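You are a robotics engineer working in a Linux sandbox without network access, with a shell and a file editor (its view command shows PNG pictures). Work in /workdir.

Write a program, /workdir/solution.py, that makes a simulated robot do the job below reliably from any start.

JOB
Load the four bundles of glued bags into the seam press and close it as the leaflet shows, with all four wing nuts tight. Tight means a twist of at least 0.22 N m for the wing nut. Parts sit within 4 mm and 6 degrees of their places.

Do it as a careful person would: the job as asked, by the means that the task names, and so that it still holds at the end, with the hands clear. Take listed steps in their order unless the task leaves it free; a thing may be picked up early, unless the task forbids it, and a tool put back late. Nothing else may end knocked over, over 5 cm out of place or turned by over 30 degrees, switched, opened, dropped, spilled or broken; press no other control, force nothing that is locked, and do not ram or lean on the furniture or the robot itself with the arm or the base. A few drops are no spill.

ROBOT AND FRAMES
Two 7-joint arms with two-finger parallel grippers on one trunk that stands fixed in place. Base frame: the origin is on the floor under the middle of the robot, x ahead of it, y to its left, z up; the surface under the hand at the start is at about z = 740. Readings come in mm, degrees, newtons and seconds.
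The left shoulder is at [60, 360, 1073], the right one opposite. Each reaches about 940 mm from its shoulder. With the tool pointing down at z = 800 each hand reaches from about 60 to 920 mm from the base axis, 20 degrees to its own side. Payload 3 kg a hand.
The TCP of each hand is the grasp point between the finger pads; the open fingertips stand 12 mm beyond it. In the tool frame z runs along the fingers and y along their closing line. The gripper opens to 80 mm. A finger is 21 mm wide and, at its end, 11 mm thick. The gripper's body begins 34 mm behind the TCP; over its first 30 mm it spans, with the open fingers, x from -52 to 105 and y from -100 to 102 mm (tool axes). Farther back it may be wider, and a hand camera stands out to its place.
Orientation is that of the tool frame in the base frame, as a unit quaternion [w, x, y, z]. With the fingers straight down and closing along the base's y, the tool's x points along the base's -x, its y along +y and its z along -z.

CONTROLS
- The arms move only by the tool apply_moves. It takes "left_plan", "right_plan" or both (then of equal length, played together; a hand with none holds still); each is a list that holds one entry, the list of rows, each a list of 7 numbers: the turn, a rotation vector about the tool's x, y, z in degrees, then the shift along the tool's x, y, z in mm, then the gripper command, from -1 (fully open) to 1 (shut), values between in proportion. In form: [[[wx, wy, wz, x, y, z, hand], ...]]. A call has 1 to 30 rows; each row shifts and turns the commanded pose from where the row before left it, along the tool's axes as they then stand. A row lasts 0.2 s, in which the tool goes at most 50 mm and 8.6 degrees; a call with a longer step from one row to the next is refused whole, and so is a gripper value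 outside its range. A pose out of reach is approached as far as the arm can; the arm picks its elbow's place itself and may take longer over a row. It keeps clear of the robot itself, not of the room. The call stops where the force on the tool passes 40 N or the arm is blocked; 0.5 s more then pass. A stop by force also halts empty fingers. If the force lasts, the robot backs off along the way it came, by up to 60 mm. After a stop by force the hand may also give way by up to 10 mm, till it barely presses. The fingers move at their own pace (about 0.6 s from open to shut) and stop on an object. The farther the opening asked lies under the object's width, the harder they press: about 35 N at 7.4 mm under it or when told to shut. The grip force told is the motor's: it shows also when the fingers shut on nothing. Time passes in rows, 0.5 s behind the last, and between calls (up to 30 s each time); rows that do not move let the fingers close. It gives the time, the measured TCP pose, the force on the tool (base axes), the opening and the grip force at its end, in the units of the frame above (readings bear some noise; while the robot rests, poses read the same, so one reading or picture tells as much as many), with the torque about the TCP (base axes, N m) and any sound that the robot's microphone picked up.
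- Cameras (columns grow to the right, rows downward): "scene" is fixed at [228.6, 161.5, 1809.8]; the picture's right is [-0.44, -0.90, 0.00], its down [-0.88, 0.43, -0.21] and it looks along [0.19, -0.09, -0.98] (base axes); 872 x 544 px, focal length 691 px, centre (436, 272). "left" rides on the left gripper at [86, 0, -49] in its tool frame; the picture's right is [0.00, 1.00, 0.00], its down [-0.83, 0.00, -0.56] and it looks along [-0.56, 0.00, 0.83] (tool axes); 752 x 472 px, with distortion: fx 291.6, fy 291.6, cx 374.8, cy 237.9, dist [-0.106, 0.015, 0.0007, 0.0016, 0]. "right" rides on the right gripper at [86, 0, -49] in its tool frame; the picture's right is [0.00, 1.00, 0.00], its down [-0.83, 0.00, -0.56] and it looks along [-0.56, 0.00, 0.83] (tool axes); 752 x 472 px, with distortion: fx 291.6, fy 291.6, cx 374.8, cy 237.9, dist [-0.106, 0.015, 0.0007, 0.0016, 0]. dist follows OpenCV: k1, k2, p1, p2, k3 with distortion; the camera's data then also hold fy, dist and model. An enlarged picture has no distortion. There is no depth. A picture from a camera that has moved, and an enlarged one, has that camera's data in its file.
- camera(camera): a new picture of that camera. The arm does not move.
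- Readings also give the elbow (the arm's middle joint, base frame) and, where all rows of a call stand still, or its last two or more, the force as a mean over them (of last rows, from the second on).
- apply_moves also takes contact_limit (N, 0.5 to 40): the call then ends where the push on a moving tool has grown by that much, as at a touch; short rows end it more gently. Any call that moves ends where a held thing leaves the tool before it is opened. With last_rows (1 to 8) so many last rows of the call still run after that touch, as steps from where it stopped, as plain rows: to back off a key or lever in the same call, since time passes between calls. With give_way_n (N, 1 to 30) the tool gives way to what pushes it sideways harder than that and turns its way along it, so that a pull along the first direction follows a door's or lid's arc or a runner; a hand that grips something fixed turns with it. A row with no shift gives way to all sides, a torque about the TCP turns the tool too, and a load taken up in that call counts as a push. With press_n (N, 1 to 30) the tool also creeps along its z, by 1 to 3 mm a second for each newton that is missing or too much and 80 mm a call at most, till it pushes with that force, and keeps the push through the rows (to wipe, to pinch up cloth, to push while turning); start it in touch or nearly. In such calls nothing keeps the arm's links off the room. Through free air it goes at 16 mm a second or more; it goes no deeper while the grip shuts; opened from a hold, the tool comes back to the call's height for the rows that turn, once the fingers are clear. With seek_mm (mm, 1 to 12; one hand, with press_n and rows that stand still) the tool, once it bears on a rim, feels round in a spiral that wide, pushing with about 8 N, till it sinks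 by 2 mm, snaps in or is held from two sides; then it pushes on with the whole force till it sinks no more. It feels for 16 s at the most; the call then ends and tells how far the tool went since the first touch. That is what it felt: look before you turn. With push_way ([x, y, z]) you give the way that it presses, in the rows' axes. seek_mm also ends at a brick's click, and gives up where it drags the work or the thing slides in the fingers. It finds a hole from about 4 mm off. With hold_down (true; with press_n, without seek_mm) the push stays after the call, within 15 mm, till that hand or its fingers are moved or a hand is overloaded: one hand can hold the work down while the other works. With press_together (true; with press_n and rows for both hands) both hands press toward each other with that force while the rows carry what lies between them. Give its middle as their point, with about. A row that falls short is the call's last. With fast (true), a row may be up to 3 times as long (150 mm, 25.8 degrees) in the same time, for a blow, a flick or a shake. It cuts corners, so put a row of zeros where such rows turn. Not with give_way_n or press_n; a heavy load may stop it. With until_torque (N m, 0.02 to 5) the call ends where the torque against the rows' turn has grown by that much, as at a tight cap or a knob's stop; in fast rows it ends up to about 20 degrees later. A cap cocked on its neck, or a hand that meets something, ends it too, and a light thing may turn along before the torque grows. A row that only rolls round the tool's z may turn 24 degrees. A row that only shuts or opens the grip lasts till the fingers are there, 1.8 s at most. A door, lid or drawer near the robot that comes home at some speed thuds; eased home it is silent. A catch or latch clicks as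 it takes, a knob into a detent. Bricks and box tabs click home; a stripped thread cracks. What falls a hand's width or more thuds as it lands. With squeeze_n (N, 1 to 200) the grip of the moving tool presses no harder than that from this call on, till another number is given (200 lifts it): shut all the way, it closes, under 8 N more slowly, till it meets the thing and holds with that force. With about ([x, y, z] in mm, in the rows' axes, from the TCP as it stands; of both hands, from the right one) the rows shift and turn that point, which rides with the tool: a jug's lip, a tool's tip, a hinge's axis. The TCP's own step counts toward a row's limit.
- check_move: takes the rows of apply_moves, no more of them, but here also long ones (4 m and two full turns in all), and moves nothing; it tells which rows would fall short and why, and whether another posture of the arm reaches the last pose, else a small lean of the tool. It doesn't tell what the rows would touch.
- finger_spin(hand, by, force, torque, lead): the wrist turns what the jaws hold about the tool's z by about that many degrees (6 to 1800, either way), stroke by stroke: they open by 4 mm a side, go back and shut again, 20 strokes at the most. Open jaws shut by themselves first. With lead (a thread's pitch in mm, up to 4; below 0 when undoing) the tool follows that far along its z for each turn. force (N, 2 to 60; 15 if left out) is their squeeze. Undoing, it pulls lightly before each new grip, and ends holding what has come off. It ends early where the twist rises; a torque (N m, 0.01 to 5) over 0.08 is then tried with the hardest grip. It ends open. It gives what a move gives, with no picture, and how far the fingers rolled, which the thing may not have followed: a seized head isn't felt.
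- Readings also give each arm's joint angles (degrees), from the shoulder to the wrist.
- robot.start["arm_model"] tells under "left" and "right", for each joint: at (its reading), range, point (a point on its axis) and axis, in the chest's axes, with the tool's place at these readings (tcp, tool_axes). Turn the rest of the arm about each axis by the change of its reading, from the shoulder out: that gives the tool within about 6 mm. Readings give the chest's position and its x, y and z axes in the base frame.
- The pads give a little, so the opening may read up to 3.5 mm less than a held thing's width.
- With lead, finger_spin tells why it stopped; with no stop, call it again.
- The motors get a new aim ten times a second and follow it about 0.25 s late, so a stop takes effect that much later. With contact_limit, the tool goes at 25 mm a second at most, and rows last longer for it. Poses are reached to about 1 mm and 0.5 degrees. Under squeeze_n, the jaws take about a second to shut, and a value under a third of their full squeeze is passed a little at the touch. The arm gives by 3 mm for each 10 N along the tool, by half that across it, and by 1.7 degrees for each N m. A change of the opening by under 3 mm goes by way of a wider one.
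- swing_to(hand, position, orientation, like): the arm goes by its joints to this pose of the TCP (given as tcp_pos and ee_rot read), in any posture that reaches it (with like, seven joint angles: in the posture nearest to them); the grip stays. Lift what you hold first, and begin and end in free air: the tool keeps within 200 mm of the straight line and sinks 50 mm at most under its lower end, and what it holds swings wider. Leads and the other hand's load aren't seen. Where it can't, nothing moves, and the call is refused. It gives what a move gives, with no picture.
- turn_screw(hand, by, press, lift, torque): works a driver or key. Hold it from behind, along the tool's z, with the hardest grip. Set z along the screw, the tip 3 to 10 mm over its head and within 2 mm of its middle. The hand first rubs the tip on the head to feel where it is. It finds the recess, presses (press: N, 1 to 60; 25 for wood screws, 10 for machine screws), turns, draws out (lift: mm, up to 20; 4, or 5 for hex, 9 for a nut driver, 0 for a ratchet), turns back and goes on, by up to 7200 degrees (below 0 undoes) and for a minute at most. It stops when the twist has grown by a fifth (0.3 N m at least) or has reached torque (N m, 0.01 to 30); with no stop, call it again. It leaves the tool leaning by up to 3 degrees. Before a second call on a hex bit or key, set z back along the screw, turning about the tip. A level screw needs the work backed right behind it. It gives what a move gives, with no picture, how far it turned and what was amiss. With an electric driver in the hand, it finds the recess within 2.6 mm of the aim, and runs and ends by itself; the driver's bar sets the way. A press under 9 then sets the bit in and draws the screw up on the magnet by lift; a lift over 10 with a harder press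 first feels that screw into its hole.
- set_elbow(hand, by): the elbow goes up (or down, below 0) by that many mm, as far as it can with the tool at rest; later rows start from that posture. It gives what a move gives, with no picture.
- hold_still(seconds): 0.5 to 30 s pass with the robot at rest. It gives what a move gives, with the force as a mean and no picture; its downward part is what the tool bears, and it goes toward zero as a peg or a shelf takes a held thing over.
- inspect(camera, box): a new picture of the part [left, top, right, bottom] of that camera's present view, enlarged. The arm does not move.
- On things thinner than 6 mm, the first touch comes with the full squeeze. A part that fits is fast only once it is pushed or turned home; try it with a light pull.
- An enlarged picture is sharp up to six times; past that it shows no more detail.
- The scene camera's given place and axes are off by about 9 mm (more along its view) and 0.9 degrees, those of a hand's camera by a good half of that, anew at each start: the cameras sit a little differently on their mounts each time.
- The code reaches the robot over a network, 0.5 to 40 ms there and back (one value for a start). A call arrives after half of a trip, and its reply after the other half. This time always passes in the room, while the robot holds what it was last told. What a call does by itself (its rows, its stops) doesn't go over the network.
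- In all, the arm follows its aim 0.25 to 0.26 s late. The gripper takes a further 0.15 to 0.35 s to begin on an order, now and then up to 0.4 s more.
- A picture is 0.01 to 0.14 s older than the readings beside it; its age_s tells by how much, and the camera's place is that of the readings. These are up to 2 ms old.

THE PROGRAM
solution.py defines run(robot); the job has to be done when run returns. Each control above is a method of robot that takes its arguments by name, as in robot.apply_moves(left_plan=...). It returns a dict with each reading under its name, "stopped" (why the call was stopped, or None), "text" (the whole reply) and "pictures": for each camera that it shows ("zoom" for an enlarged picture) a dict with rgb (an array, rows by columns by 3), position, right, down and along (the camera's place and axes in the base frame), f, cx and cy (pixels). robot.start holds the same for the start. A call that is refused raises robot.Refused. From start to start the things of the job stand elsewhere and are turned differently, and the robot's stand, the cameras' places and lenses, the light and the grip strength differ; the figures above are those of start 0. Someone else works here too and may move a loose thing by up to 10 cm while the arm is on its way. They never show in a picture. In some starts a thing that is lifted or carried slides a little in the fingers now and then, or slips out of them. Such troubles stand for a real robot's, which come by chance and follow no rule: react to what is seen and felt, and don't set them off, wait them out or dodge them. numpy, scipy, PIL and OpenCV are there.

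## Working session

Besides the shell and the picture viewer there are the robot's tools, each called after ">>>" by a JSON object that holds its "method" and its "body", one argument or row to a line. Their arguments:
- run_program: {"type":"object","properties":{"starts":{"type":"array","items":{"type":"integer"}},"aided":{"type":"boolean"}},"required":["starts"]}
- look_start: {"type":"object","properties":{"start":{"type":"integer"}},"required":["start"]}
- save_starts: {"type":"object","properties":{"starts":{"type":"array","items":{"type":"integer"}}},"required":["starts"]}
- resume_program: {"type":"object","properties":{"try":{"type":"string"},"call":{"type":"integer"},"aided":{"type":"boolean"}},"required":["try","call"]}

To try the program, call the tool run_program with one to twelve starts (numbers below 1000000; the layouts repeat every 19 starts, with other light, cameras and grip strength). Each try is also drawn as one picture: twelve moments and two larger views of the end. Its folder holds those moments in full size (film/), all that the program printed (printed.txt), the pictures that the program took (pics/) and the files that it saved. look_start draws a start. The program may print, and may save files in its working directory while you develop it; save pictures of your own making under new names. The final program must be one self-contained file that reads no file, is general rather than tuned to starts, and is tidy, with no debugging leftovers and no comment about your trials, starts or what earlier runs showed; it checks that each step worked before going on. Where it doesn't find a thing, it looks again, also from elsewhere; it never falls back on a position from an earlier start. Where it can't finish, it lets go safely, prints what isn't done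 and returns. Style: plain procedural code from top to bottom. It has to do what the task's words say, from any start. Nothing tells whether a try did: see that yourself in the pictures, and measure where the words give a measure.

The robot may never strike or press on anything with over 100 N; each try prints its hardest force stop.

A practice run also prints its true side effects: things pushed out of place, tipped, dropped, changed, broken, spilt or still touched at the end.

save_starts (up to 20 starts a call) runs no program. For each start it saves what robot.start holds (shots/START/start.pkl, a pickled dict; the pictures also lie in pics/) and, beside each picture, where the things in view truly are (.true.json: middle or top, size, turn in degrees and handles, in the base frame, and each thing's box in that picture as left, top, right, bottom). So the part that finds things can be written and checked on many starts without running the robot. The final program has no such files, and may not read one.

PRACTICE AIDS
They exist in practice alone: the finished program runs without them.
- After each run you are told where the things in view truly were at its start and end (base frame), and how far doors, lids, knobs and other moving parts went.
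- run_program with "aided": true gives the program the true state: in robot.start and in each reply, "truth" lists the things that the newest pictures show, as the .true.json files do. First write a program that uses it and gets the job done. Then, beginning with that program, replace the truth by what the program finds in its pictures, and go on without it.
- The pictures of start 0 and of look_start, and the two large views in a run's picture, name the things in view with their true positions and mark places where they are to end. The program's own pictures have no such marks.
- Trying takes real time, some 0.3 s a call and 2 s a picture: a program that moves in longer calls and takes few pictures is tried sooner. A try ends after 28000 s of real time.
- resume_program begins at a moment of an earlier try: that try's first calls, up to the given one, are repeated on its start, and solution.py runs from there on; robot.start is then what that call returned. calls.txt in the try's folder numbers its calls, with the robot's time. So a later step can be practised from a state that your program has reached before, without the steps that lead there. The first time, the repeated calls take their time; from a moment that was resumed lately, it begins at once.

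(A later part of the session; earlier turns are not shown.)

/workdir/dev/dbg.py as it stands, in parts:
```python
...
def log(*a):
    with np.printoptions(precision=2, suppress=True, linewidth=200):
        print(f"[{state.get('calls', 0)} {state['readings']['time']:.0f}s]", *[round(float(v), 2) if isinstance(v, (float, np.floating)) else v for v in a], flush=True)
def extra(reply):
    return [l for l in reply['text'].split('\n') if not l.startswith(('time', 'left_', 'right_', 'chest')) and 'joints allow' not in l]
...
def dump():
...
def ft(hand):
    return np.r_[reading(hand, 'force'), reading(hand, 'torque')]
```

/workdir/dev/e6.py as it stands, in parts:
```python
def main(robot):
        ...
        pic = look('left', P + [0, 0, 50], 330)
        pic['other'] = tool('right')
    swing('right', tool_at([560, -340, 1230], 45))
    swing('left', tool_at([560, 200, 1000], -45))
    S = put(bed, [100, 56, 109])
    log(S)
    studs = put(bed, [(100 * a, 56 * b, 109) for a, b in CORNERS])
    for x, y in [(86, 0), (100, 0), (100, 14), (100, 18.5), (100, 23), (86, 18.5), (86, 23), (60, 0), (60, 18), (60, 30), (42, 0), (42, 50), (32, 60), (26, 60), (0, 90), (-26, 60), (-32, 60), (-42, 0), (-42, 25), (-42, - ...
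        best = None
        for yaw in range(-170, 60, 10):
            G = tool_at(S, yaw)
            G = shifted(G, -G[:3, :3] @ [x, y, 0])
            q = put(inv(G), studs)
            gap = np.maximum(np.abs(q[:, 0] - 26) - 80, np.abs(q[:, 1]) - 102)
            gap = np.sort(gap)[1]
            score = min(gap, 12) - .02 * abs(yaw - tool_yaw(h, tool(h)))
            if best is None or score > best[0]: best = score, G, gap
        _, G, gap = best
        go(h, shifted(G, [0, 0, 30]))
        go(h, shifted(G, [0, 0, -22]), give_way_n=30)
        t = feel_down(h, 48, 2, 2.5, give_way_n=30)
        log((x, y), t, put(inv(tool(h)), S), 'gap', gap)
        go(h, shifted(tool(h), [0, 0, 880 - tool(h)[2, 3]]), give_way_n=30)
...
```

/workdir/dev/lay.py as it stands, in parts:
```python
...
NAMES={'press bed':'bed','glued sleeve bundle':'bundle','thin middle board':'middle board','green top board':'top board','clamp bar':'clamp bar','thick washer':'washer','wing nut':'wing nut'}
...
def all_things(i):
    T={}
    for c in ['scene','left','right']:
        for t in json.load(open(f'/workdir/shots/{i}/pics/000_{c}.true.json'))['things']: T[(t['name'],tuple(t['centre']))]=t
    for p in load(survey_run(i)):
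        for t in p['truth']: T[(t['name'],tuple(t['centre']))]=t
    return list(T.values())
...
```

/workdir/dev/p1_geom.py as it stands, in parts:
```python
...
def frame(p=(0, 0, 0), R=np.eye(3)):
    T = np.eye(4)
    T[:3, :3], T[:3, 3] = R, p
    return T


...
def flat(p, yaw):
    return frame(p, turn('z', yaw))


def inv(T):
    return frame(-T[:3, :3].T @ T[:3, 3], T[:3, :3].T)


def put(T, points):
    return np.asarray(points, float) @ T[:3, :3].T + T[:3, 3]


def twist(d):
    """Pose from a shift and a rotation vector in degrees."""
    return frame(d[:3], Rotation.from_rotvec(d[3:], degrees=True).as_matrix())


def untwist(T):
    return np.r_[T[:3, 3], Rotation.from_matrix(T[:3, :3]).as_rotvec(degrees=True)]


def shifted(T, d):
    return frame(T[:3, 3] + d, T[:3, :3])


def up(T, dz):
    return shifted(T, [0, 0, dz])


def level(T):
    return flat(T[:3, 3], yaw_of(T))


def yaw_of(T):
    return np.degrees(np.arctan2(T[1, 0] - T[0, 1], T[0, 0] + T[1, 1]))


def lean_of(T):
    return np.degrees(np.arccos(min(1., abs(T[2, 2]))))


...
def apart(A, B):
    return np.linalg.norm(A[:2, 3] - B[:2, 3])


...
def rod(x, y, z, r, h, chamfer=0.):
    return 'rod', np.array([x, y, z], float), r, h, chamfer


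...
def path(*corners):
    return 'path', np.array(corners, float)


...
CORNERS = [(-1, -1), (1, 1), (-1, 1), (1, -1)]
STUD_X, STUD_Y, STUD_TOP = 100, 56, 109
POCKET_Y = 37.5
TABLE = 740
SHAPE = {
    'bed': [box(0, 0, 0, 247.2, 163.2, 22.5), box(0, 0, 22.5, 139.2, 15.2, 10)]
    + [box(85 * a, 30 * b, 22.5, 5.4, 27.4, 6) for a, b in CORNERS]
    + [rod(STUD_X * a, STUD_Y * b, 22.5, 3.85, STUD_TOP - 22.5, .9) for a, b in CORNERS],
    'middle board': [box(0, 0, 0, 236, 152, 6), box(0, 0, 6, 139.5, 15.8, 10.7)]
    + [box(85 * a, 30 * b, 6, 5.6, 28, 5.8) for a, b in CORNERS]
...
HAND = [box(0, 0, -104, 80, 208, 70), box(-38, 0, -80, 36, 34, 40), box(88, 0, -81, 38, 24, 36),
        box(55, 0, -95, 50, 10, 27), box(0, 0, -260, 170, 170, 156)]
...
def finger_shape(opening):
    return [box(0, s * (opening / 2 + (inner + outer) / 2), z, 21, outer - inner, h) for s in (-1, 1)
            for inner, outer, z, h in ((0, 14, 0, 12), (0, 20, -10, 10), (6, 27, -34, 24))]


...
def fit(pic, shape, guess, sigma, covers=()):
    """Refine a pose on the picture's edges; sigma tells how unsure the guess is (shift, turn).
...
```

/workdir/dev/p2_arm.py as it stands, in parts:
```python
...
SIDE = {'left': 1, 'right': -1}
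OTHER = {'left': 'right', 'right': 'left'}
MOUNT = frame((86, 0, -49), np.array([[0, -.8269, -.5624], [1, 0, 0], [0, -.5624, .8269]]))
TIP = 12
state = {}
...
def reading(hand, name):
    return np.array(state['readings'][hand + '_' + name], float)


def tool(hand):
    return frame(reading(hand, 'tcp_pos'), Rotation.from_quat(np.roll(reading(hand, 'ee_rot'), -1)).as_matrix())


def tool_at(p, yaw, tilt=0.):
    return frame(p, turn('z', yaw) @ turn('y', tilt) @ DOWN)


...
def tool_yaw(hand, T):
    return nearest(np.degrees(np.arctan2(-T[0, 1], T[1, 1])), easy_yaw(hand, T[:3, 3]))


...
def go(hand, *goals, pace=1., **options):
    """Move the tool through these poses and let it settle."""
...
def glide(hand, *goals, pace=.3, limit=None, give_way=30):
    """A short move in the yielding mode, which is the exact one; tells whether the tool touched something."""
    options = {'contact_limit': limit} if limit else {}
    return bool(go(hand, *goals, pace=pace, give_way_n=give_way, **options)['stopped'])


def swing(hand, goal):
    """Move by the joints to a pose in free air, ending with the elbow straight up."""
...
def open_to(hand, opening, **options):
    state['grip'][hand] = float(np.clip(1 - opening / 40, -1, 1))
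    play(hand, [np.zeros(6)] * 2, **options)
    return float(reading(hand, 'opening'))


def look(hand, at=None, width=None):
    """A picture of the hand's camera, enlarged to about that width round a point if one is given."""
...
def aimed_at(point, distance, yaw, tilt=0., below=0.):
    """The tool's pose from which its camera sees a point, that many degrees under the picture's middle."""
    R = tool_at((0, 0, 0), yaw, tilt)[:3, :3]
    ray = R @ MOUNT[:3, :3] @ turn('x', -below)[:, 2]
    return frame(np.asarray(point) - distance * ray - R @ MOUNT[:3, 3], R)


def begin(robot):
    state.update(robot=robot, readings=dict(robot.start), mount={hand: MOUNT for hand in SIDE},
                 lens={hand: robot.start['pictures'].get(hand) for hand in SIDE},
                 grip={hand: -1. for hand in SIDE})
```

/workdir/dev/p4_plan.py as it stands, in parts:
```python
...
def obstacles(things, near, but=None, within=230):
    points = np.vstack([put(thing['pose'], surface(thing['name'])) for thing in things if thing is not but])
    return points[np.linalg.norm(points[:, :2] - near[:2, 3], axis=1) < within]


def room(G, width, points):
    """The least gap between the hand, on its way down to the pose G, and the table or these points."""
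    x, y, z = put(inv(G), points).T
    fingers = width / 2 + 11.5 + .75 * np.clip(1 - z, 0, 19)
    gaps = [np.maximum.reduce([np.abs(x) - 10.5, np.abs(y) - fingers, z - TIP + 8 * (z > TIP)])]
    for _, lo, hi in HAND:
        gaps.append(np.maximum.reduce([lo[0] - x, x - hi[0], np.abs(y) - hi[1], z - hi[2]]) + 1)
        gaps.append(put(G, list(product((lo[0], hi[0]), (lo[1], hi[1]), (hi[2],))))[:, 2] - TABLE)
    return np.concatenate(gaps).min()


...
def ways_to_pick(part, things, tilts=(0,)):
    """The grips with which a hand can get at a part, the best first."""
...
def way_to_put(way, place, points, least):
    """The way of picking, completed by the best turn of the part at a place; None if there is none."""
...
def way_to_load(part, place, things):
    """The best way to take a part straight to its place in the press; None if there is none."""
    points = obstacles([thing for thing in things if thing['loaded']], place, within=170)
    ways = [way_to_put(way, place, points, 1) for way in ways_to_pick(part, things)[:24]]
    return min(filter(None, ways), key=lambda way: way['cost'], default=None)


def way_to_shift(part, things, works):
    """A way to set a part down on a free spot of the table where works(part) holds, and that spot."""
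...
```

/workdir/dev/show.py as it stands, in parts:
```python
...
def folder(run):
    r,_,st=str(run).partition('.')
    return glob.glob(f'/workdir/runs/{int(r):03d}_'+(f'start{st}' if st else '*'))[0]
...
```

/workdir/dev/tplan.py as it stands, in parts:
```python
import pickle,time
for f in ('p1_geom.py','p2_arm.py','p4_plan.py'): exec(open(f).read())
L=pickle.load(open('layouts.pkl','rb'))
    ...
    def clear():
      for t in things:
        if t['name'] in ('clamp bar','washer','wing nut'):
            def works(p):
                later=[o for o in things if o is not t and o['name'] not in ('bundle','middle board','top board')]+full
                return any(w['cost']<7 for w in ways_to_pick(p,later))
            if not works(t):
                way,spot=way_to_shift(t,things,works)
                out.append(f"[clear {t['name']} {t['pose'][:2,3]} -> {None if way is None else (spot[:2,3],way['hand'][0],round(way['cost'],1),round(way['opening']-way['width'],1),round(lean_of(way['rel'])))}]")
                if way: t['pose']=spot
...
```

```bash
cd /workdir/dev; export OMP_NUM_THREADS=1; python - <<'E'
from lay import *
for i in range(19):
    print(i,[(t['name'],t['centre'],t['size'],t['yaw'],t['tilt'],t['foot_top_z']) for t in all_things(i) if t['name'] not in NAMES][:3])
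E
head -20 ../runs/012*/calls.txt; sed -n 40,46p ../runs/012*/calls.txt | cut -c1-200
```

```text
0 []
1 []
2 []
3 []
4 []
5 []
6 []
7 []
8 []
9 []
10 []
11 []
12 []
13 []
14 []
15 []
16 []
17 []
18 []
1 2.5 s swing_to
2 3.5 s hold_still
3 5.3 s swing_to
4 6.3 s hold_still
5 6.3 s inspect
6 8.5 s swing_to
7 9.5 s hold_still
8 9.5 s inspect
9 12.2 s swing_to
10 13.2 s hold_still
11 13.2 s inspect
12 15.6 s swing_to
13 16.6 s hold_still
14 16.6 s inspect
15 19.6 s swing_to
16 20.6 s hold_still
17 20.6 s inspect
18 22.6 s swing_to
19 23.6 s hold_still
20 26.3 s swing_to
40 50.3 s inspect
41 52.5 s apply_moves
42 52.5 s camera
43 55.9 s apply_moves
44 57.7 s apply_moves
45 60.2 s apply_moves
46 63.1 s apply_moves
```

```bash
cd /workdir/dev; export OMP_NUM_THREADS=1
python - <<'E'
s=open('p4_plan.py').read()
s=s.replace("""    gaps = [np.maximum.reduce([np.abs(x) - 10.5, np.abs(y) - fingers, z - TIP + 8 * (z > TIP)])]
""","""    gaps = [np.maximum.reduce([np.abs(x) - 10.5, np.abs(y) - fingers, width / 2 - np.abs(y), z - TIP + 8 * (z > TIP)])]
""")
s=s.replace("""    ways = [way_to_put(way, place, points, 1) for way in ways_to_pick(part, things)[:24]]
    return min(filter(None, ways), key=lambda way: way['cost'], default=None)
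""","""    best = None
    for way in ways_to_pick(part, things):
        if best and way['cost'] >= best['cost']:
            break
        way = way_to_put(way, place, points, 1)
        if way and (not best or way['cost'] < best['cost']):
            best = way
    return best
""")
open('p4_plan.py','w').write(s)
s=open('tplan.py').read()
s=s.replace("""            def works(p):""","""            def works(p,most=5):""").replace("w['cost']<7","w['cost']<most").replace("if not works(t):","if not works(t,11):")
open('tplan.py','w').write(s)
E
time python tplan.py
```

```text
0 1.7 [clear clamp bar [513.  90.] -> (([ 560., -160.]), 'r', (7.0), (3.5), 0)] [clear wing nut [269.  88.] -> (([ 340., -120.]), 'r', (3.1), (8.0), 0)]
1 1.3 [clear clamp bar [521.  96.] -> (([560., 260.]), 'l', (1.5), (8.5), 0)]
2 2.5 [clear clamp bar [452.  39.] -> (([460., -60.]), 'l', (4.2), (5.5), 0)] [clear washer [216. 158.] -> (([480., 140.]), 'r', (2.2), (9.7), 0)] [clear washer [ 377. -116.] -> (([ 440., -180.]), 'r', (0.0), (10.0), 0)]
3 2.3 [clear clamp bar [500.  36.] -> (([ 420., -260.]), 'l', (3.4), (5.7), 0)] [clear washer [266. -42.] -> (([ 520., -100.]), 'r', (1.7), (8.0), 0)] clamp :l7
4 2.2 [clear clamp bar [522.  85.] -> (([520., 160.]), 'r', (2.7), 10, 0)] [clear washer [267. -28.] -> (([ 340., -200.]), 'l', (2.9), 10, 24)] [clear wing nut [503. -77.] -> (([ 520., -120.]), 'l', (0.2), 10, 0)] wing n:r5
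5 2.0 [clear washer [217.  17.] -> (([ 280., -200.]), 'l', (2.1), (9.2), 12)] clamp :l9
6 2.4 [clear clamp bar [514. -31.] -> (([ 440., -200.]), 'r', (1.2), (8.5), 0)] [clear clamp bar [563. -58.] -> (([580., -80.]), 'r', (1.2), (8.5), 0)]
7 1.8 [clear clamp bar [514. -67.] -> (([660.,   0.]), 'r', (1.2), (8.5), 0)] [clear washer [263. -91.] -> (([ 320., -260.]), 'l', (1.5), 10, 12)]
8 2.9 [clear clamp bar [513. -10.] -> (([580.,   0.]), 'r', (4.4), (4.5), 0)] [clear clamp bar [278. -67.] -> (([ 400., -240.]), 'r', (2.7), (6.6), 0)] [clear washer [276.  98.] -> (([540., 120.]), 'r', (0.0), (10.0), 0)]
9 1.2 [clear clamp bar [515. -57.] -> (([ 660., -120.]), 'r', (1.2), (8.5), 0)]
10 2.4 [clear clamp bar [523.   0.] -> (([680., -40.]), 'r', (1.2), (8.5), 0)] [clear clamp bar [569. -36.] -> (([ 680., -120.]), 'r', (0.8), (9.0), 0)] [clear washer [271. 118.] -> (([520., 140.]), 'r', (1.1), (8.9), 0)] washer:l6
11 1.3 [clear clamp bar [551. 127.] -> (([540., -40.]), 'l', (1.2), (8.5), 0)] washer:l6
12 2.0 [clear clamp bar [567.  94.] -> (([ 460., -200.]), 'l', (1.2), (8.5), 0)] [clear clamp bar [622. 134.] -> (([640., 140.]), 'l', (1.2), (8.5), 0)] [clear washer [335.  95.] -> (([ 380., -140.]), 'r', (2.3), (9.3), 12)]
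13 1.2 [clear clamp bar [477.  15.] -> (([620., -60.]), 'l', (3.8), (5.2), 0)] washer:l5
14 2.1 [clear clamp bar [514.  17.] -> (([640., -80.]), 'r', (1.2), (8.5), 0)] [clear washer [270. 107.] -> (([520., 100.]), 'r', (1.8), (8.0), 0)] [clear washer [ 453. -129.] -> (([ 460., -140.]), 'r', (0.0), (10.0), 0)]
15 0.9 washer:r5 washer:r6
16 2.3 [clear clamp bar [493.  75.] -> (([640., -60.]), 'l', (4.6), (4.3), 0)] [clear washer [ 429. -152.] -> (([ 420., -180.]), 'l', (0.0), (10.0), 0)] [clear washer [506. -88.] -> (([520., -80.]), 'l', (0.0), (10.0), 0)]
17 2.2 [clear clamp bar [464. -42.] -> (([ 520., -100.]), 'r', (1.2), (8.5), 0)] [clear clamp bar [411. -25.] -> (([ 440., -160.]), 'l', (8.2), (4.1), 0)] [clear washer [433. 115.] -> (([440., 120.]), 'r', (0.0), (10.0), 0)]
18 1.9 [clear clamp bar [517.  -6.] -> (([ 600., -200.]), 'r', (1.2), (8.5), 0)] [clear wing nut [371. 138.] -> (([500.,  80.]), 'r', (10.6), (6.9), 36)]
real	0m37.024s
user	0m36.634s
sys	0m0.369s
```

```bash
cd /workdir/dev
cat > p3_aid.py <<'E'


# ---------------------------------------------------------------- aided finder
NAMES={'press bed':'bed','glued sleeve bundle':'bundle','thin middle board':'middle board','green top board':'top board','clamp bar':'clamp bar','thick washer':'washer','wing nut':'wing nut'}
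def true_things():
    return [dict(name=NAMES[t['name']], loaded=t['name'] == 'press bed', pose=flat([*t['centre'][:2], t['foot_top_z'][0]], t['yaw'] + 90 * (t['name'] == 'clamp bar')))
            for t in state['readings']['truth'] if t['name'] in NAMES]
def seen_things():
    out = []
    for hand in SIDE:
        rise(hand)
    for hand, y in (('left', 260), ('right', -220)):
        swing(hand, tool_at([560, y, 1230], 0, 20))
    for hand in SIDE:
        look(hand)
        out += [t for t in true_things() if not any(o['name'] == t['name'] and apart(o['pose'], t['pose']) < 5 for o in out)]
    return out
def survey():
    state['things'] = sorted(seen_things(), key=lambda t: t['name'] != 'bed')
    state['table'] = cv2.convexHull(obstacles(state['things'], np.eye(4), None, np.inf)[:, :2].astype(np.float32))
def search(part):
    c = [t for t in seen_things() if t['name'] == part['name'] and not any(o is not part and o['name'] == t['name'] and np.linalg.norm((o['pose'] - t['pose'])[:3, 3]) < 8 for o in state['things'])]
    log('search', part['name'], [t['pose'][:3, 3] for t in c])
    part['pose'] = min(c, key=lambda t: apart(t['pose'], part['pose']))['pose']
E
cat > p5_job.py <<'E'


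# ---------------------------------------------------------------- picking and placing

CARRY = TABLE + 135


class Setback(Exception):
    """A step went wrong in a way that a new look and another try may mend."""


def bed():
    return state['things'][0]


def covers(but=None):
    return [(SHAPE[thing['name']], thing['pose']) for thing in state['things'] if thing is not but]


def refit(pic, thing, sigma, hands=()):
    """The pose of a thing in a picture, where the other things and these hands may hide parts of it."""
    more = [(HAND + finger_shape(reading(hand, 'opening')), tool(hand)) for hand in hands]
    sigma = np.array(sigma, float)
    if thing['name'] == 'washer':
        sigma[5] = .01
    pose, quality = fit(pic, SHAPE[thing['name']], thing['pose'], sigma, covers(thing) + more)
    log('    fit', pic['hand'], thing['name'], untwist(inv(thing['pose']) @ pose), quality)  # DEV
    return pose, quality


def move_press(pose):
    change = level(pose) @ inv(bed()['pose'])
    for thing in state['things']:
        if thing['loaded']:
            thing['pose'] = change @ thing['pose']


def rise(hand, z=TABLE + 210):
    if tool(hand)[2, 3] < z - 10:
        go(hand, up(tool(hand), z - tool(hand)[2, 3]))


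def park(hand):
    """Take a hand aside, to where its camera watches the press."""
    p = np.array([560, 340 * SIDE[hand], 1230])
    x, y, _ = bed()['pose'][:3, 3] - p
    if np.linalg.norm(tool(hand)[:3, 3] - p) > 20:
        rise(hand)
        swing(hand, tool_at(p, np.degrees(np.arctan2(y, x))))


def calibrate(hand):
    """Find how a hand's camera sits on its mount, from five views of the bed."""
    park(OTHER[hand])
    centre, views = put(bed()['pose'], [0, 0, 45]), []
    for yaw, tilt in ((0, 30), (-20, 0), (-85, 0), (-150, 0), (-75, 25)):
        swing(hand, aimed_at(centre, 330, yaw * SIDE[hand], tilt, -6))
        pic = look(hand, centre, 400)
        pose, quality = refit(pic, bed(), [7, 7, 5, .7, .7, 1.5])
        told = frame(pic['position'], np.array([pic['right'], pic['down'], pic['along']]).T)
        if quality > .6:
            views.append((pic['tool'] @ twist(untwist(inv(pic['tool']) @ told @ inv(MOUNT)) / 2), inv(pic['camera']) @ pose))

    def miss(x):
        errors = [untwist(inv(G) @ flat(x[6:9], x[9]) @ inv(C) @ inv(MOUNT @ twist(x[:6]))) for G, C in views]
        return np.r_[np.ravel(errors / np.array([.5, .5, .5, .1, .1, .1])), x[:3] / 4, x[3:6] / .5, x[8] - TABLE]
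    x = least_squares(miss, np.r_[np.zeros(6), bed()['pose'][:3, 3], yaw_of(bed()['pose'])], loss='soft_l1', f_scale=2).x
    log('mount', hand, x)  # DEV
    state['mount'][hand] = MOUNT @ twist(x[:6])
    move_press(flat(x[6:9], x[9]))


def back(G, distance):
    return G @ frame((0, 0, -distance))


def lower(hand, goal, limit=4, **options):
    """Glide to a pose, or till a second touch confirms the first; gives the way that is left."""
    for _ in range(2):
        if not glide(hand, goal, pace=.07, limit=limit, **options):
            return 0.
        goal = up(tool(hand), goal[2, 3] - tool(hand)[2, 3])
    return tool(hand)[2, 3] - goal[2, 3]


def lying(pose):
    return level(pose) if lean_of(pose) < 2 else pose


def fetch(way):
    """Grip a part and lift it; the part's pose then follows the hand."""
    hand, part, rel = way['hand'], way['part'], way['rel']
    log('FETCH', part['name'], hand, part['pose'][:3, 3], 'rel', rel[:3, 3], tool_yaw(hand, part['pose'] @ rel), lean_of(rel), 'open', way['opening'], 'cost', way['cost'])  # DEV
    width = {'washer': 45, 'wing nut': 70}.get(part['name'])
    park(OTHER[hand])
    rise(hand)
    swing(hand, back(part['pose'] @ rel, 190))
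    state['grip'][hand] = 1 - way['opening'] / 40
    go(hand, back(part['pose'] @ rel, 120))
    for height, sigma in ((120, [4, 4, 1, .3, .3, 3]), (26, [1, 1, .7, .1, .1, 1])):
        middle = put(part['pose'], [0, 0, 8])
        pose, quality = refit(look(hand, middle, width * (1.3 + height / 200)) if width else look(hand), part, sigma)
        if quality < .65:
            raise Setback('not where it was seen')
        part['pose'] = lying(pose)
        G = part['pose'] @ rel
        if height > 26 and glide(hand, back(G, 26), pace=.12, limit=8):
            raise Setback('touched something on the way down')
    if glide(hand, back(G, 21), G, pace=.08, limit=6):
        log('  touched', tool(hand)[:3, 3] - G[:3, 3])  # DEV
        if (inv(tool(hand)) @ G)[2, 3] > 2.5:
            raise Setback('touched something on the way down')
    opening = open_to(hand, 0)
    log('  opening', opening, ft(hand))  # DEV
    if not way['width'] - 4 < opening < way['width'] + 2:
        raise Setback('not gripped')
    way['held'] = inv(rel)
    part['loaded'] = False
    carry(way, back(tool(hand), 25), up(back(tool(hand), 25), max(CARRY - part['pose'][2, 3] - 25, 5)))


def check_hold(way):
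    if reading(way['hand'], 'opening') < way['width'] - 4 or 'left the tool' in str(state['readings']['stopped']):
        raise Setback('slipped out of the fingers')
    way['part']['pose'] = tool(way['hand']) @ way['held']


def carry(way, *goals):
    go(way['hand'], *goals, pace=.6)
    way['part']['pose'] = tool(way['hand']) @ way['held']
    check_hold(way)


def measure_hold(way, pic=None):
    """See how the part sits between the fingers."""
    hand, part = way['hand'], way['part']
    check_hold(way)
    width = {'washer': 50, 'wing nut': 75}.get(part['name'])
    pic = pic or (look(hand, put(part['pose'], [0, 0, 6]), width) if width else look(hand))
    pose, quality = fit(pic, SHAPE[part['name']], part['pose'], [2, 2, 2, 2, 2, .01 if part['name'] == 'washer' else 2])
    log('    in hand', untwist(inv(part['pose']) @ pose), quality)  # DEV
    if quality < .55:
        raise Setback('has shifted in the fingers')
    way['held'], part['pose'] = inv(pic['tool']) @ pose, pose


def over(way, place, height):
    """The tool's pose that holds the part over a place in the press, its underside that high above the bed's."""
    return bed()['pose'] @ up(place, height - place[2, 3]) @ way['spin'] @ inv(way['held'])


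def let_go(way, gap=5):
    hand = way['hand']
    check_hold(way)
    open_to(hand, way['width'] + gap)
    glide(hand, back(tool(hand), 30), pace=.2)


def shift(way, spot):
    """Set a part down elsewhere on the table."""
    fetch(way)
    measure_hold(way)
    goal = spot @ inv(way['held'])
    carry(way, up(goal, CARRY - TABLE), back(goal, 25), back(goal, 8))
    lower(way['hand'], up(goal, -4))
    let_go(way)
    way['part']['pose'] = flat(np.r_[way['part']['pose'][:2, 3], TABLE], yaw_of(way['part']['pose']))


def lay_bundle(way, place):
    hand = way['hand']
    carry(way, over(way, place, CARRY - TABLE))
    carry(way, over(way, place, place[2, 3] + 28))
    pic = look(hand)
    measure_hold(way, pic)
    under = [thing for thing in state['things'] if thing['loaded'] and thing['name'] != 'bundle'][-1]
    pose, quality = refit(pic, under, [2, 2, 1, .1, .1, .4])
    if quality < .6:
        raise Setback('the press is not where it was seen')
    move_press(level(pose) @ inv(level(under['pose'])) @ bed()['pose'])
    glide(hand, over(way, place, place[2, 3] + 22), pace=.1)
    left = lower(hand, up(tool(hand), -26))
    log('  left', left)  # DEV
    let_go(way, 6)


HOPS = [(0, 0)] + [(r * np.cos(a), r * np.sin(a)) for r, n in ((1, 6), (2, 12)) for a in np.arange(n) * 2 * np.pi / n]


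def thread_on(way, place, hop):
    """Lower a part onto its studs, trying a little to each side where it meets their tops."""
    hand = way['hand']
    glide(hand, over(way, place, STUD_TOP + 4), pace=.15)
    top, last = tool(hand)[2, 3] - 4, np.zeros(2)
    for offset in hop * np.array(HOPS):
        if (offset != last).any():
            glide(hand, shifted(tool(hand), np.r_[offset - last, top + 3 - tool(hand)[2, 3]]), pace=.1)
        last = offset
        touched = glide(hand, up(tool(hand), top - 7 - tool(hand)[2, 3]), pace=.04, limit=3)
        log('  hop', offset, touched, tool(hand)[2, 3] - top, ft(hand))  # DEV
        check_hold(way)
        if not touched or tool(hand)[2, 3] < top - 3.5:
            return
    raise Setback('does not go onto the studs')


def slide_down(way, place):
    hand = way['hand']
    check_hold(way)
    left = lower(hand, up(tool(hand), TABLE + place[2, 3] - 5 - way['part']['pose'][2, 3]), limit=5, give_way=2)
    log('  left', left)  # DEV
    let_go(way)


def lay_board(way, place):
    hand, part = way['hand'], way['part']
    carry(way, over(way, place, CARRY - TABLE))
    measure_hold(way)
    carry(way, over(way, place, STUD_TOP + 12))
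    pic = look(OTHER[hand], put(bed()['pose'], [0, 0, 80]), 340)
    seen_bed, quality = refit(pic, bed(), [2, 2, 1, .1, .1, .5], [hand])
    seen_part, quality2 = refit(pic, part, [2, 2, 1, .3, .3, .5], [hand])
    move_press(shifted(seen_bed, part['pose'][:3, 3] - seen_part[:3, 3]))
    thread_on(way, place, 1.6)
    slide_down(way, place)


def studs(place):
    """The free lengths of the studs above a place."""
    return [rod(STUD_X * a, STUD_Y * b, place[2, 3], 3.85, STUD_TOP - place[2, 3], .9) for a, b in CORNERS]


def lay_bar(way, place):
    hand, part = way['hand'], way['part']
    outward = bed()['pose'][:3, 0] * np.sign(place[0, 3])
    carry(way, shifted(over(way, place, CARRY - TABLE), 35 * outward))
    carry(way, shifted(over(way, place, STUD_TOP + 15), 35 * outward))
    pic = look(hand)
    measure_hold(way, pic)
    pose, quality = fit(pic, studs(place), bed()['pose'], [2, 2, 1, .1, .1, .4], covers(bed()))
    log('    studs', untwist(inv(bed()['pose']) @ pose), quality)  # DEV
    move_press(pose)
    glide(hand, over(way, place, STUD_TOP + 8), pace=.2)
    thread_on(way, place, 1.5)
    slide_down(way, place)


def aim_at_stud(way, place):
    hand, part = way['hand'], way['part']
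    carry(way, over(way, place, CARRY - TABLE + 20))
    for height in (46, 14):
        if height == 14:
            glide(hand, over(way, place, STUD_TOP + height), pace=.2)
            check_hold(way)
        top = bed()['pose'] @ flat((*place[:2, 3], STUD_TOP), 0)
        pic = look(hand, put(top, [0, 0, 5]), 85) if height == 14 else look(hand, put(top, [0, 0, -5]), 60)
        if height == 14:
            measure_hold(way, pic)
        stud = [rod(0, 0, place[2, 3] - STUD_TOP, 3.85, STUD_TOP - place[2, 3], .9)]
        pose, quality = fit(pic, stud, top, [2, 2, .7, .05, .05, .01], [(SHAPE[part['name']], part['pose'])])
        log('    stud', tool(hand)[:3, :3].T @ (pose - top)[:3, 3], quality)  # DEV
        move_press(shifted(bed()['pose'], (pose - top)[:3, 3]))


def lay_washer(way, place):
    measure_hold(way)
    aim_at_stud(way, place)
    thread_on(way, place, 1.)
    slide_down(way, place)


def check_seat(hand, part, place):
    """Look whether a part that was let go lies at its place."""
    go(hand, up(tool(hand), max(TABLE + 165 - tool(hand)[2, 3], 50)))
    pic = look(hand)
    pose, quality = refit(pic, bed(), [2, 2, 1, .1, .1, .5])
    if quality > .6:
        move_press(pose)
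    goal = bed()['pose'] @ place
    part['pose'] = goal
    if part['name'] == 'washer':
        pic = look(hand, goal[:3, 3], 70)
    pose, quality = refit(pic, part, [2, 2, 2, 1, 1, 1])
    if quality < .55 or np.linalg.norm((pose - goal)[:3, 3]) > 4 or lean_of(pose) > 4:
        part['pose'] = pose
        raise Setback('does not lie at its place')
    part.update(pose=pose, loaded=True)


def recover(way, trouble):
    hand, part = way['hand'], way['part']
    print(part['name'], trouble)
    log('SETBACK', part['name'], trouble)  # DEV
    open_to(hand, way['opening'])
    search(part)


def clear_round_press():
    """Move aside the small parts that the hands could not get at once the press stands loaded."""
    things = state['things']
    stack = [dict(name=name, pose=bed()['pose'] @ place) for name, place, _ in STEPS[:6]]
    for part in things:
        def works(moved, most=5):
            later = [thing for thing in things if thing is not part and thing['name'] not in STACK] + stack
            return any(way['cost'] < most for way in ways_to_pick(moved, later))
        for _ in range(3):
            if part['loaded'] or part['name'] in STACK or works(part, 11):
                break
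            way, spot = way_to_shift(part, things, works)
            if way:
                try:
                    shift(way, spot)
                except Setback as trouble:
                    recover(way, trouble)


def load(name, place, lay):
    for _ in range(6):
        loose = [thing for thing in state['things'] if thing['name'] == name and not thing['loaded']]
        ways = [way_to_load(part, bed()['pose'] @ place, state['things']) for part in loose]
        way = min(filter(None, ways), key=lambda way: way['cost'])
        try:
            fetch(way)
            lay(way, place)
            check_seat(way['hand'], way['part'], place @ way['spin'])
            return True
        except Setback as trouble:
            recover(way, trouble)
    return False


def lay_nut(way, place):
    raise KeyboardInterrupt


STACK = ('bundle', 'middle board', 'top board')
STEPS = ([('bundle', flat((0, POCKET_Y * side, 23), 0), lay_bundle) for side in (1, -1)]
         + [('middle board', flat((0, 0, 41), 0), lay_board)]
         + [('bundle', flat((0, POCKET_Y * side, 47), 0), lay_bundle) for side in (1, -1)]
         + [('top board', flat((0, 0, 65), 0), lay_board)]
         + [('clamp bar', flat((STUD_X * end, 0, 75), 90), lay_bar) for end in (1, -1)]
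         + [('washer', flat((STUD_X * a, STUD_Y * b, 87), 0), lay_washer) for a, b in CORNERS]
         + [('wing nut', flat((STUD_X * a, STUD_Y * b, 96), 0), lay_nut) for a, b in CORNERS])


def main():
    if 'things' not in state:
        survey()
        for hand in SIDE:
            calibrate(hand)
    for k, (name, place, lay) in enumerate(STEPS):
        if k < state.get('step', 0): continue  # DEV
        checkpoint(k)  # DEV
        if k == 2:
            clear_round_press()
        if not load(name, place, lay):
            print('Not done:', name)
            return


def run(robot):
    begin(robot)
    restore()  # DEV
    try:
        main()
    finally:
        dump()
E
cat >> dbg.py <<'E'
POINTS = {}
SAVED = None
def checkpoint(k):
    state['step'] = k
    POINTS[k] = pickle.dumps({n: ({h: {a: (b[:, :, :0] if a == 'rgb' else b) for a, b in l.items()} for h, l in v.items()} if n == 'lens' else v) for n, v in state.items() if n not in ('robot', 'readings')})
    pickle.dump(POINTS, open('points.pkl', 'wb'))
    log('STEP', k)
def restore():
    if SAVED:
        import base64, zlib
        state.update(pickle.loads(zlib.decompress(base64.b64decode(SAVED))))
E
cat > build.py <<'E'
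import sys,pickle,base64,zlib,os
from show import folder
# build.py [aid] [RUN:STEP] [extra.py]
a=sys.argv[1:]
parts=['p1_geom.py','dbg.py','p2_arm.py','p3_aid.py' if 'aid' in a else 'p3_find.py','p4_plan.py','p5_job.py']+[x for x in a if x.endswith('.py')]
s=''.join(open(p).read() for p in parts)
for x in a:
    if ':' in x:
        run,k=x.split(':')
        b=pickle.load(open(folder(run)+'/points.pkl','rb'))[int(k)]
        s=s.replace('SAVED = None','SAVED = %r'%base64.b64encode(zlib.compress(b)))
        print('resume',os.path.basename(folder(run)),'call',pickle.loads(b)['calls'])
open('../solution.py','w').write(s)
compile(s,'s','exec')
E
python build.py aid; python -m pyflakes ../solution.py 2>&1 | head
```

```text
python3.13: No module named pyflakes
```

>>> {"method": "run_program", "body": {
  "starts": [0],
  "aided": true
}}

```text
start 0: the program crashed; ended at 356 s after 219 calls; force stops 0; side effects: none; picture: runs/017_start0/film.png
truly, at the start (base frame, mm): press bed middle [400.0, 74.0, 794.0], turned -89.0 degrees; glued sleeve bundle middle [327.0, -224.0, 749.0], turned 99.0 degrees; glued sleeve bundle middle [410.0, -185.0, 749.0], turned -90.0 degrees; thin middle board middle [352.0, 367.0, 748.0], turned -91.0 degrees; glued sleeve bundle middle [482.0, -154.0, 749.0], turned -90.0 degrees; glued sleeve bundle middle [576.0, -181.0, 749.0], turned -90.0 degrees; green top board middle [562.0, 428.0, 756.0], turned -98.0 degrees; clamp bar middle [513.0, 90.0, 746.0], turned 0.0 degrees; clamp bar middle [586.0, -10.0, 746.0], turned 21.0 degrees; thick washer middle [655.0, 36.0, 744.0], turned -62.0 degrees; thick washer middle [630.0, 179.0, 744.0], turned -171.0 degrees; thick washer middle [289.0, -89.0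, 744.0], turned -67.0 degrees; thick washer middle [662.0, 231.0, 744.0], turned 87.0 degrees; wing nut middle [531.0, 228.0, 751.0], turned 117.0 degrees; wing nut middle [572.0, 157.0, 751.0], turned 147.0 degrees; wing nut middle [269.0, 88.0, 751.0], turned 80.0 degrees
truly, at the end (base frame, mm): press bed middle [400.0, 74.0, 794.0], turned -89.0 degrees; glued sleeve bundle middle [363.0, 73.0, 773.0], turned 91.0 degrees; glued sleeve bundle middle [410.0, -185.0, 749.0], turned -90.0 degrees; thin middle board middle [400.0, 74.0, 790.0], turned -89.0 degrees; glued sleeve bundle middle [482.0, -154.0, 749.0], turned -90.0 degrees; glued sleeve bundle middle [436.0, 76.0, 773.0], turned -89.0 degrees; green top board middle [562.0, 428.0, 756.0], turned -98.0 degrees; clamp bar middle [513.0, 90.0, 746.0], turned 0.0 degrees; clamp bar middle [586.0, -10.0, 746.0], turned 21.0 degrees; thick washer middle [655.0, 36.0, 744.0], turned -62.0 degrees; thick washer middle [630.0, 179.0, 744.0], turned -171.0 degrees; thick washer middle [289.0, -89.0, 744.0], turned -67.0 degrees; thick washer middle [662.0, 231.0, 744.0], turned 87.0 degrees; wing nut middle [531.0, 228.0, 751.0], turned 117.0 degrees; wing nut middle [572.0, 157.0, 751.0], turned 147.0 degrees; wing nut middle [269.0, 88.0, 751.0], turned 80.0 degrees
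el [ 0.  0. 14.] 60.0 0.0 open 26.3 cost 1.78
[158 256s]     fit right wing nut [-0.21  0.41  1.18 -0.01 -0.05  0.01] 0.62
wing nut not where it was seen
[158 256s] SETBACK wing nut not where it was seen
[166 267s] search wing nut [array([269.,  88., 740.])]
[166 267s] FETCH wing nut right [269.  88. 740.] rel [ 0.  0. 14.] 60.0 0.0 open 26.3 cost 1.78
[172 277s]     fit right wing nut [-0.3   0.77  0.47  0.01 -0.05  0.33] 0.64
wing nut not where it was seen
[172 277s] SETBACK wing nut not where it was seen
[180 288s] search wing nut [array([269.,  88., 740.])]
[180 288s] FETCH wing nut right [269.  88. 740.] rel [ 0.  0. 14.] 60.0 0.0 open 26.3 cost 1.78
[186 298s]     fit right wing nut [ 1.21  1.07  0.31  0.01 -0.    3.92] 0.71
[188 303s]     fit right wing nut [-1.22 -0.21  0.16  0.01 -0.01  0.54] 0.56
wing nut not where it was seen
[188 303s] SETBACK wing nut not where it was seen
[196 314s] search wing nut [array([269.,  88., 740.])]
[196 314s] FETCH middle board right [352. 367. 740.] rel [15.  -0.  19.5] 89.0 0.0 open 26 cost 2.59
[202 324s]     fit right middle board [ 0.02 -0.26  0.03  0.    0.05 -0.2 ] 0.97
[204 329s]     fit right middle board [ 0.41  0.27 -0.03 -0.01 -0.01 -0.02] 0.94
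[206 334s]   opening 15.3 [-0.6  -1.3   0.5   0.04 -0.08  0.03]
[209 340s]     in hand [ 0.26  0.2  -0.17 -0.08 -0.12  0.04] 0.9
[211 341s]     fit left bed [-0.46 -0.61  0.41 -0.01  0.01  0.21] 0.82
[211 341s]     fit left middle board [-0.05 -2.53 -0.17  0.16  0.02 -0.14] 0.94
[213 345s]   hop [0. 0.] False -5.0 [ 0.1   0.4  -1.2  -0.03  0.    0.01]
[214 350s]     * apply_moves ['stopped in row 22 (right hand): touch']
[215 351s]     * apply_moves ['stopped in row 3 (right hand): touch']
[215 351s]   left 5.57
[219 356s]     fit right bed [-0.01 -0.92  0.96  0.   -0.02  0.12] 0.94
[219 356s]     fit right middle board [-0.09  0.44  0.8   0.36  0.01 -0.09] 0.95
[219 356s] STEP 3
real 254.86889457702637
Traceback (most recent call last):
  File "solution.py", line 981, in run
    main()
    ~~~~^^
  File "solution.py", line 972, in main
    if not load(name, place, lay):
           ~~~~^^^^^^^^^^^^^^^^^^
  File "solution.py", line 937, in load
    way = min(filter(None, ways), key=lambda way: way['cost'])
ValueError: min() iterable argument is empty
```

```bash
cd /workdir/dev; head -70 ../runs/017*/printed.txt | cut -c1-170; python show.py 17 158 186 188 211
```

```text
[11 14s]     fit left bed [ 3.98  0.98  3.52 -0.06  0.36  0.13] 0.97
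[14 18s]     fit left bed [ 4.33 -2.45  1.73 -0.08 -0.02  0.1 ] 0.87
[17 21s]     fit left bed [-0.39 -4.89  1.21 -0.03  0.11  0.14] 0.94
[20 25s]     fit left bed [-4.34 -2.52  2.92 -0.09 -0.02  0.25] 0.96
[23 29s]     fit left bed [ 2.84 -6.4   2.25  0.09  0.21  0.23] 0.97
[23 29s] mount left [  6.39  -1.09   2.12  -0.08  -0.28   0.4  399.73  73.31 739.68 -89.3 ]
[28 38s]     fit right bed [-4.05  3.66  6.66  0.05 -0.28  0.7 ] 0.97
[31 41s]     fit right bed [-0.82 -0.89  8.23  0.29 -0.4   0.55] 0.96
[34 45s]     fit right bed [ 0.94 -2.26  8.16  0.57  0.05  0.41] 0.99
[37 48s]     fit right bed [ 1.5  -0.38  7.74  0.2   0.57  0.4 ] 0.97
[40 52s]     fit right bed [-3.47 -0.28  8.11  0.37  0.04  0.7 ] 0.97
[40 52s] mount right [ -4.16  -2.7    7.07   0.1    0.31   0.5  400.21  74.32 739.76 -89.08]
[40 52s] STEP 0
[40 52s] FETCH bundle right [ 576. -181.  740.] rel [ 8.  -0.  23.5] 90.0 0.0 open 65 cost 0.01
[44 57s]     fit right bundle [ 2.58 -1.03 -0.1   0.   -0.03  0.18] 0.99
[46 62s]     fit right bundle [-0.39  0.47 -0.7   0.   -0.    0.09] 0.93
[48 68s]   opening 53.9 [ 0.6  -0.1   0.8   0.01  0.04 -0.03]
[52 76s]     in hand [-1.55  1.59 -2.11  0.42  0.12 -0.13] 0.85
[52 76s]     fit right bed [ 0.52 -0.21  0.71 -0.01 -0.03  0.07] 0.93
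[54 80s]     * apply_moves ['stopped in row 11 (right hand): touch']
[55 81s]     * apply_moves ['stopped in row 2 (right hand): touch']
[55 81s]   left 2.8
[59 86s]     fit right bed [ 0.86 -0.03 -0.08  0.01 -0.05  0.  ] 0.96
[59 86s]     fit right bundle [-1.4  -1.14  0.28  0.1  -0.04  0.25] 0.94
[59 86s] STEP 1
[59 86s] FETCH bundle left [ 327. -224.  740.] rel [ 8.  -0.  23.5] -81.0 0.0 open 65 cost 0.07
[66 97s]     fit left bundle [-1.1  -0.31 -0.26 -0.    0.02 -0.5 ] 1.0
[68 102s]     fit left bundle [-0.4  -0.19 -0.66 -0.    0.01  0.08] 0.85
[70 107s]   opening 54.0 [ 0.8  -0.5   0.1  -0.03 -0.04 -0.02]
[71 109s]     * apply_moves ['stopped in row 10 (left hand): the held thing left the tool; the commanded pose is now the measured one']
bundle slipped out of the fingers
[71 109s] SETBACK bundle slipped out of the fingers
[79 120s] search bundle [array([ 328., -222.,  740.])]
[79 120s] FETCH bundle left [ 328. -222.  740.] rel [ 8.  -0.  23.5] -81.0 0.0 open 65 cost 0.07
[85 130s]     fit left bundle [-0.93  1.33 -0.68 -0.   -0.08 -0.57] 0.94
[87 135s]     fit left bundle [-0.23 -1.62 -0.53  0.   -0.01 -0.23] 0.93
[89 140s]   opening 54.0 [ 0.4   0.2  -0.3  -0.01  0.    0.01]
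[93 149s]     in hand [-0.63 -0.18 -0.37 -0.   -0.13  0.05] 0.97
[93 149s]     fit left bed [-0.52  0.87 -0.01 -0.    0.01 -0.17] 0.78
[95 153s]     * apply_moves ['stopped in row 11 (left hand): touch']
[96 154s]   left 0.0
[100 159s]     fit left bed [ 0.18 -1.56 -1.6   0.    0.01 -0.15] 0.9
[100 159s]     fit left bundle [ 0.4  -0.53 -0.86  0.09 -0.61 -0.11] 0.97
[100 159s] STEP 2
[100 159s] FETCH clamp bar right [513.  90. 740.] rel [24.   0.  14.5] 90.0 0.0 open 27.11 cost 5.51
[107 170s]     fit right clamp bar [-0.68 -0.32 -0.19  0.    0.   -0.09] 0.97
[109 174s]     fit right clamp bar [ 0.39  1.17  0.63 -0.   -0.01 -0.25] 0.9
[110 177s]     * apply_moves ['stopped in row 9 (right hand): touch']
[110 177s]   touched [ 0.21 -0.92  4.16]
clamp bar touched something on the way down
[110 177s] SETBACK clamp bar touched something on the way down
[118 188s] search clamp bar [array([513.,  90., 740.])]
[118 188s] FETCH clamp bar right [513.  90. 740.] rel [24.   0.  14.5] 90.0 0.0 open 27.11 cost 5.51
[124 198s]     fit right clamp bar [-0.5  -0.61 -0.09  0.   -0.01  0.03] 0.94
[126 203s]     fit right clamp bar [ 1.02  1.07 -0.06 -0.    0.01 -0.23] 0.88
[127 206s]     * apply_moves ['stopped in row 12 (right hand): touch']
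[127 206s]   touched [ 1.38 -1.11  5.95]
clamp bar touched something on the way down
[127 206s] SETBACK clamp bar touched something on the way down
[135 217s] search clamp bar [array([513.,  90., 740.])]
[135 217s] FETCH clamp bar right [513.  90. 740.] rel [24.   0.  14.5] 90.0 0.0 open 27.11 cost 5.51
[141 227s]     fit right clamp bar [ 0.24  1.57 -0.05 -0.   -0.02 -0.06] 0.95
[143 232s]     fit right clamp bar [-0.32 -2.27  0.49  0.   -0.01 -0.13] 0.91
[144 235s]     * apply_moves ['stopped in row 12 (right hand): touch']
[144 235s]   touched [ 0.42 -1.52  5.96]
clamp bar touched something on the way down
[144 235s] SETBACK clamp bar touched something on the way down
[152 246s] search clamp bar [array([513.,  90., 740.])]
[152 246s] FETCH wing nut right [269.  88. 740.] rel [ 0.  0. 14.] 60.0 0.0 open 26.3 cost 1.78
[158 256s]     fit right wing nut [-0.21  0.41  1.18 -0.01 -0.05  0.01] 0.62
[5, 6, 11, 14, 17, 20, 23, 28, 31, 34, 37, 40, 44, 46, 52, 59, 66, 68, 78, 79, 85, 87, 93, 100, 107, 109, 117, 118, 124, 126, 134, 135, 141, 143, 151, 152, 158, 165, 166, 172, 179, 180, 186, 188, 195, 196, 202, 204, 209, 211, 219]
```

View /workdir/pics/a.png

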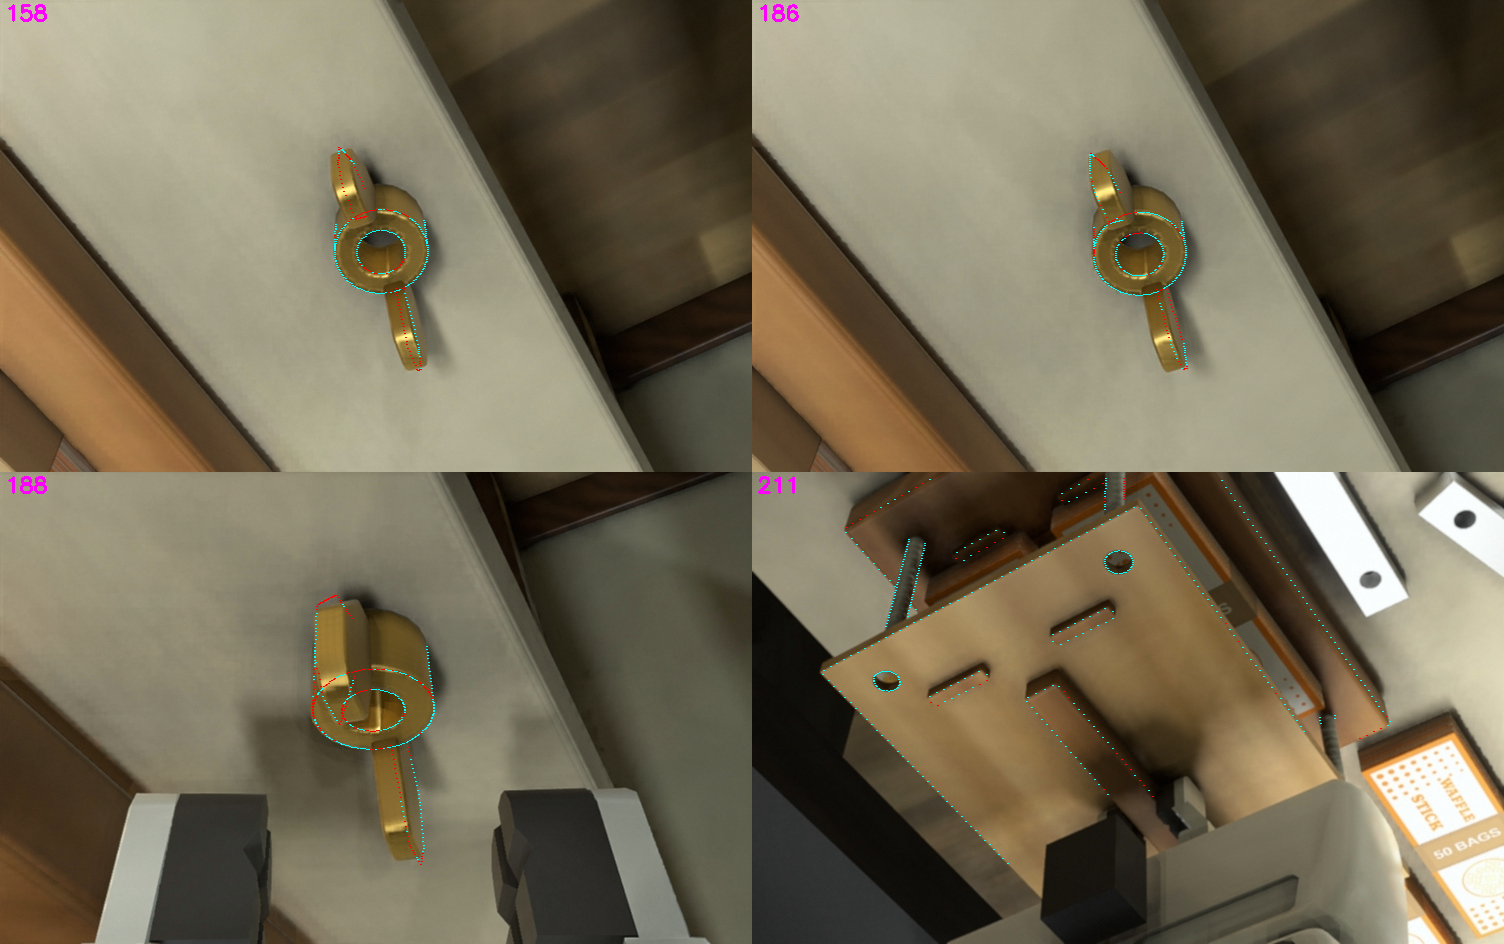

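```bash
cd /workdir/dev
cat > x1.py <<'E'

def main():
    park('right')
    nut = [t for t in state['things'] if t['name'] == 'wing nut' and abs(t['pose'][0, 3] - 531) < 3][0]
    c = put(nut['pose'], [0, 0, 11])
    rise('left')
    for yaw, tilt, below, dist in ((27, -20, 0, 260), (27, 30, 0, 200), (-63, -20, 0, 260), (-18, -5, 0, 200), (-153, -20, 0, 260)):
        G = aimed_at(c, dist, yaw, tilt, below)
        log(G[:3, 3])
        swing('left', up(G, 60))
        go('left', G)
        look('left', c, 50)
        go('left', up(G, 60))
E
python build.py aid 17:0 x1.py
```

```text
resume 017_start0 call 40
```

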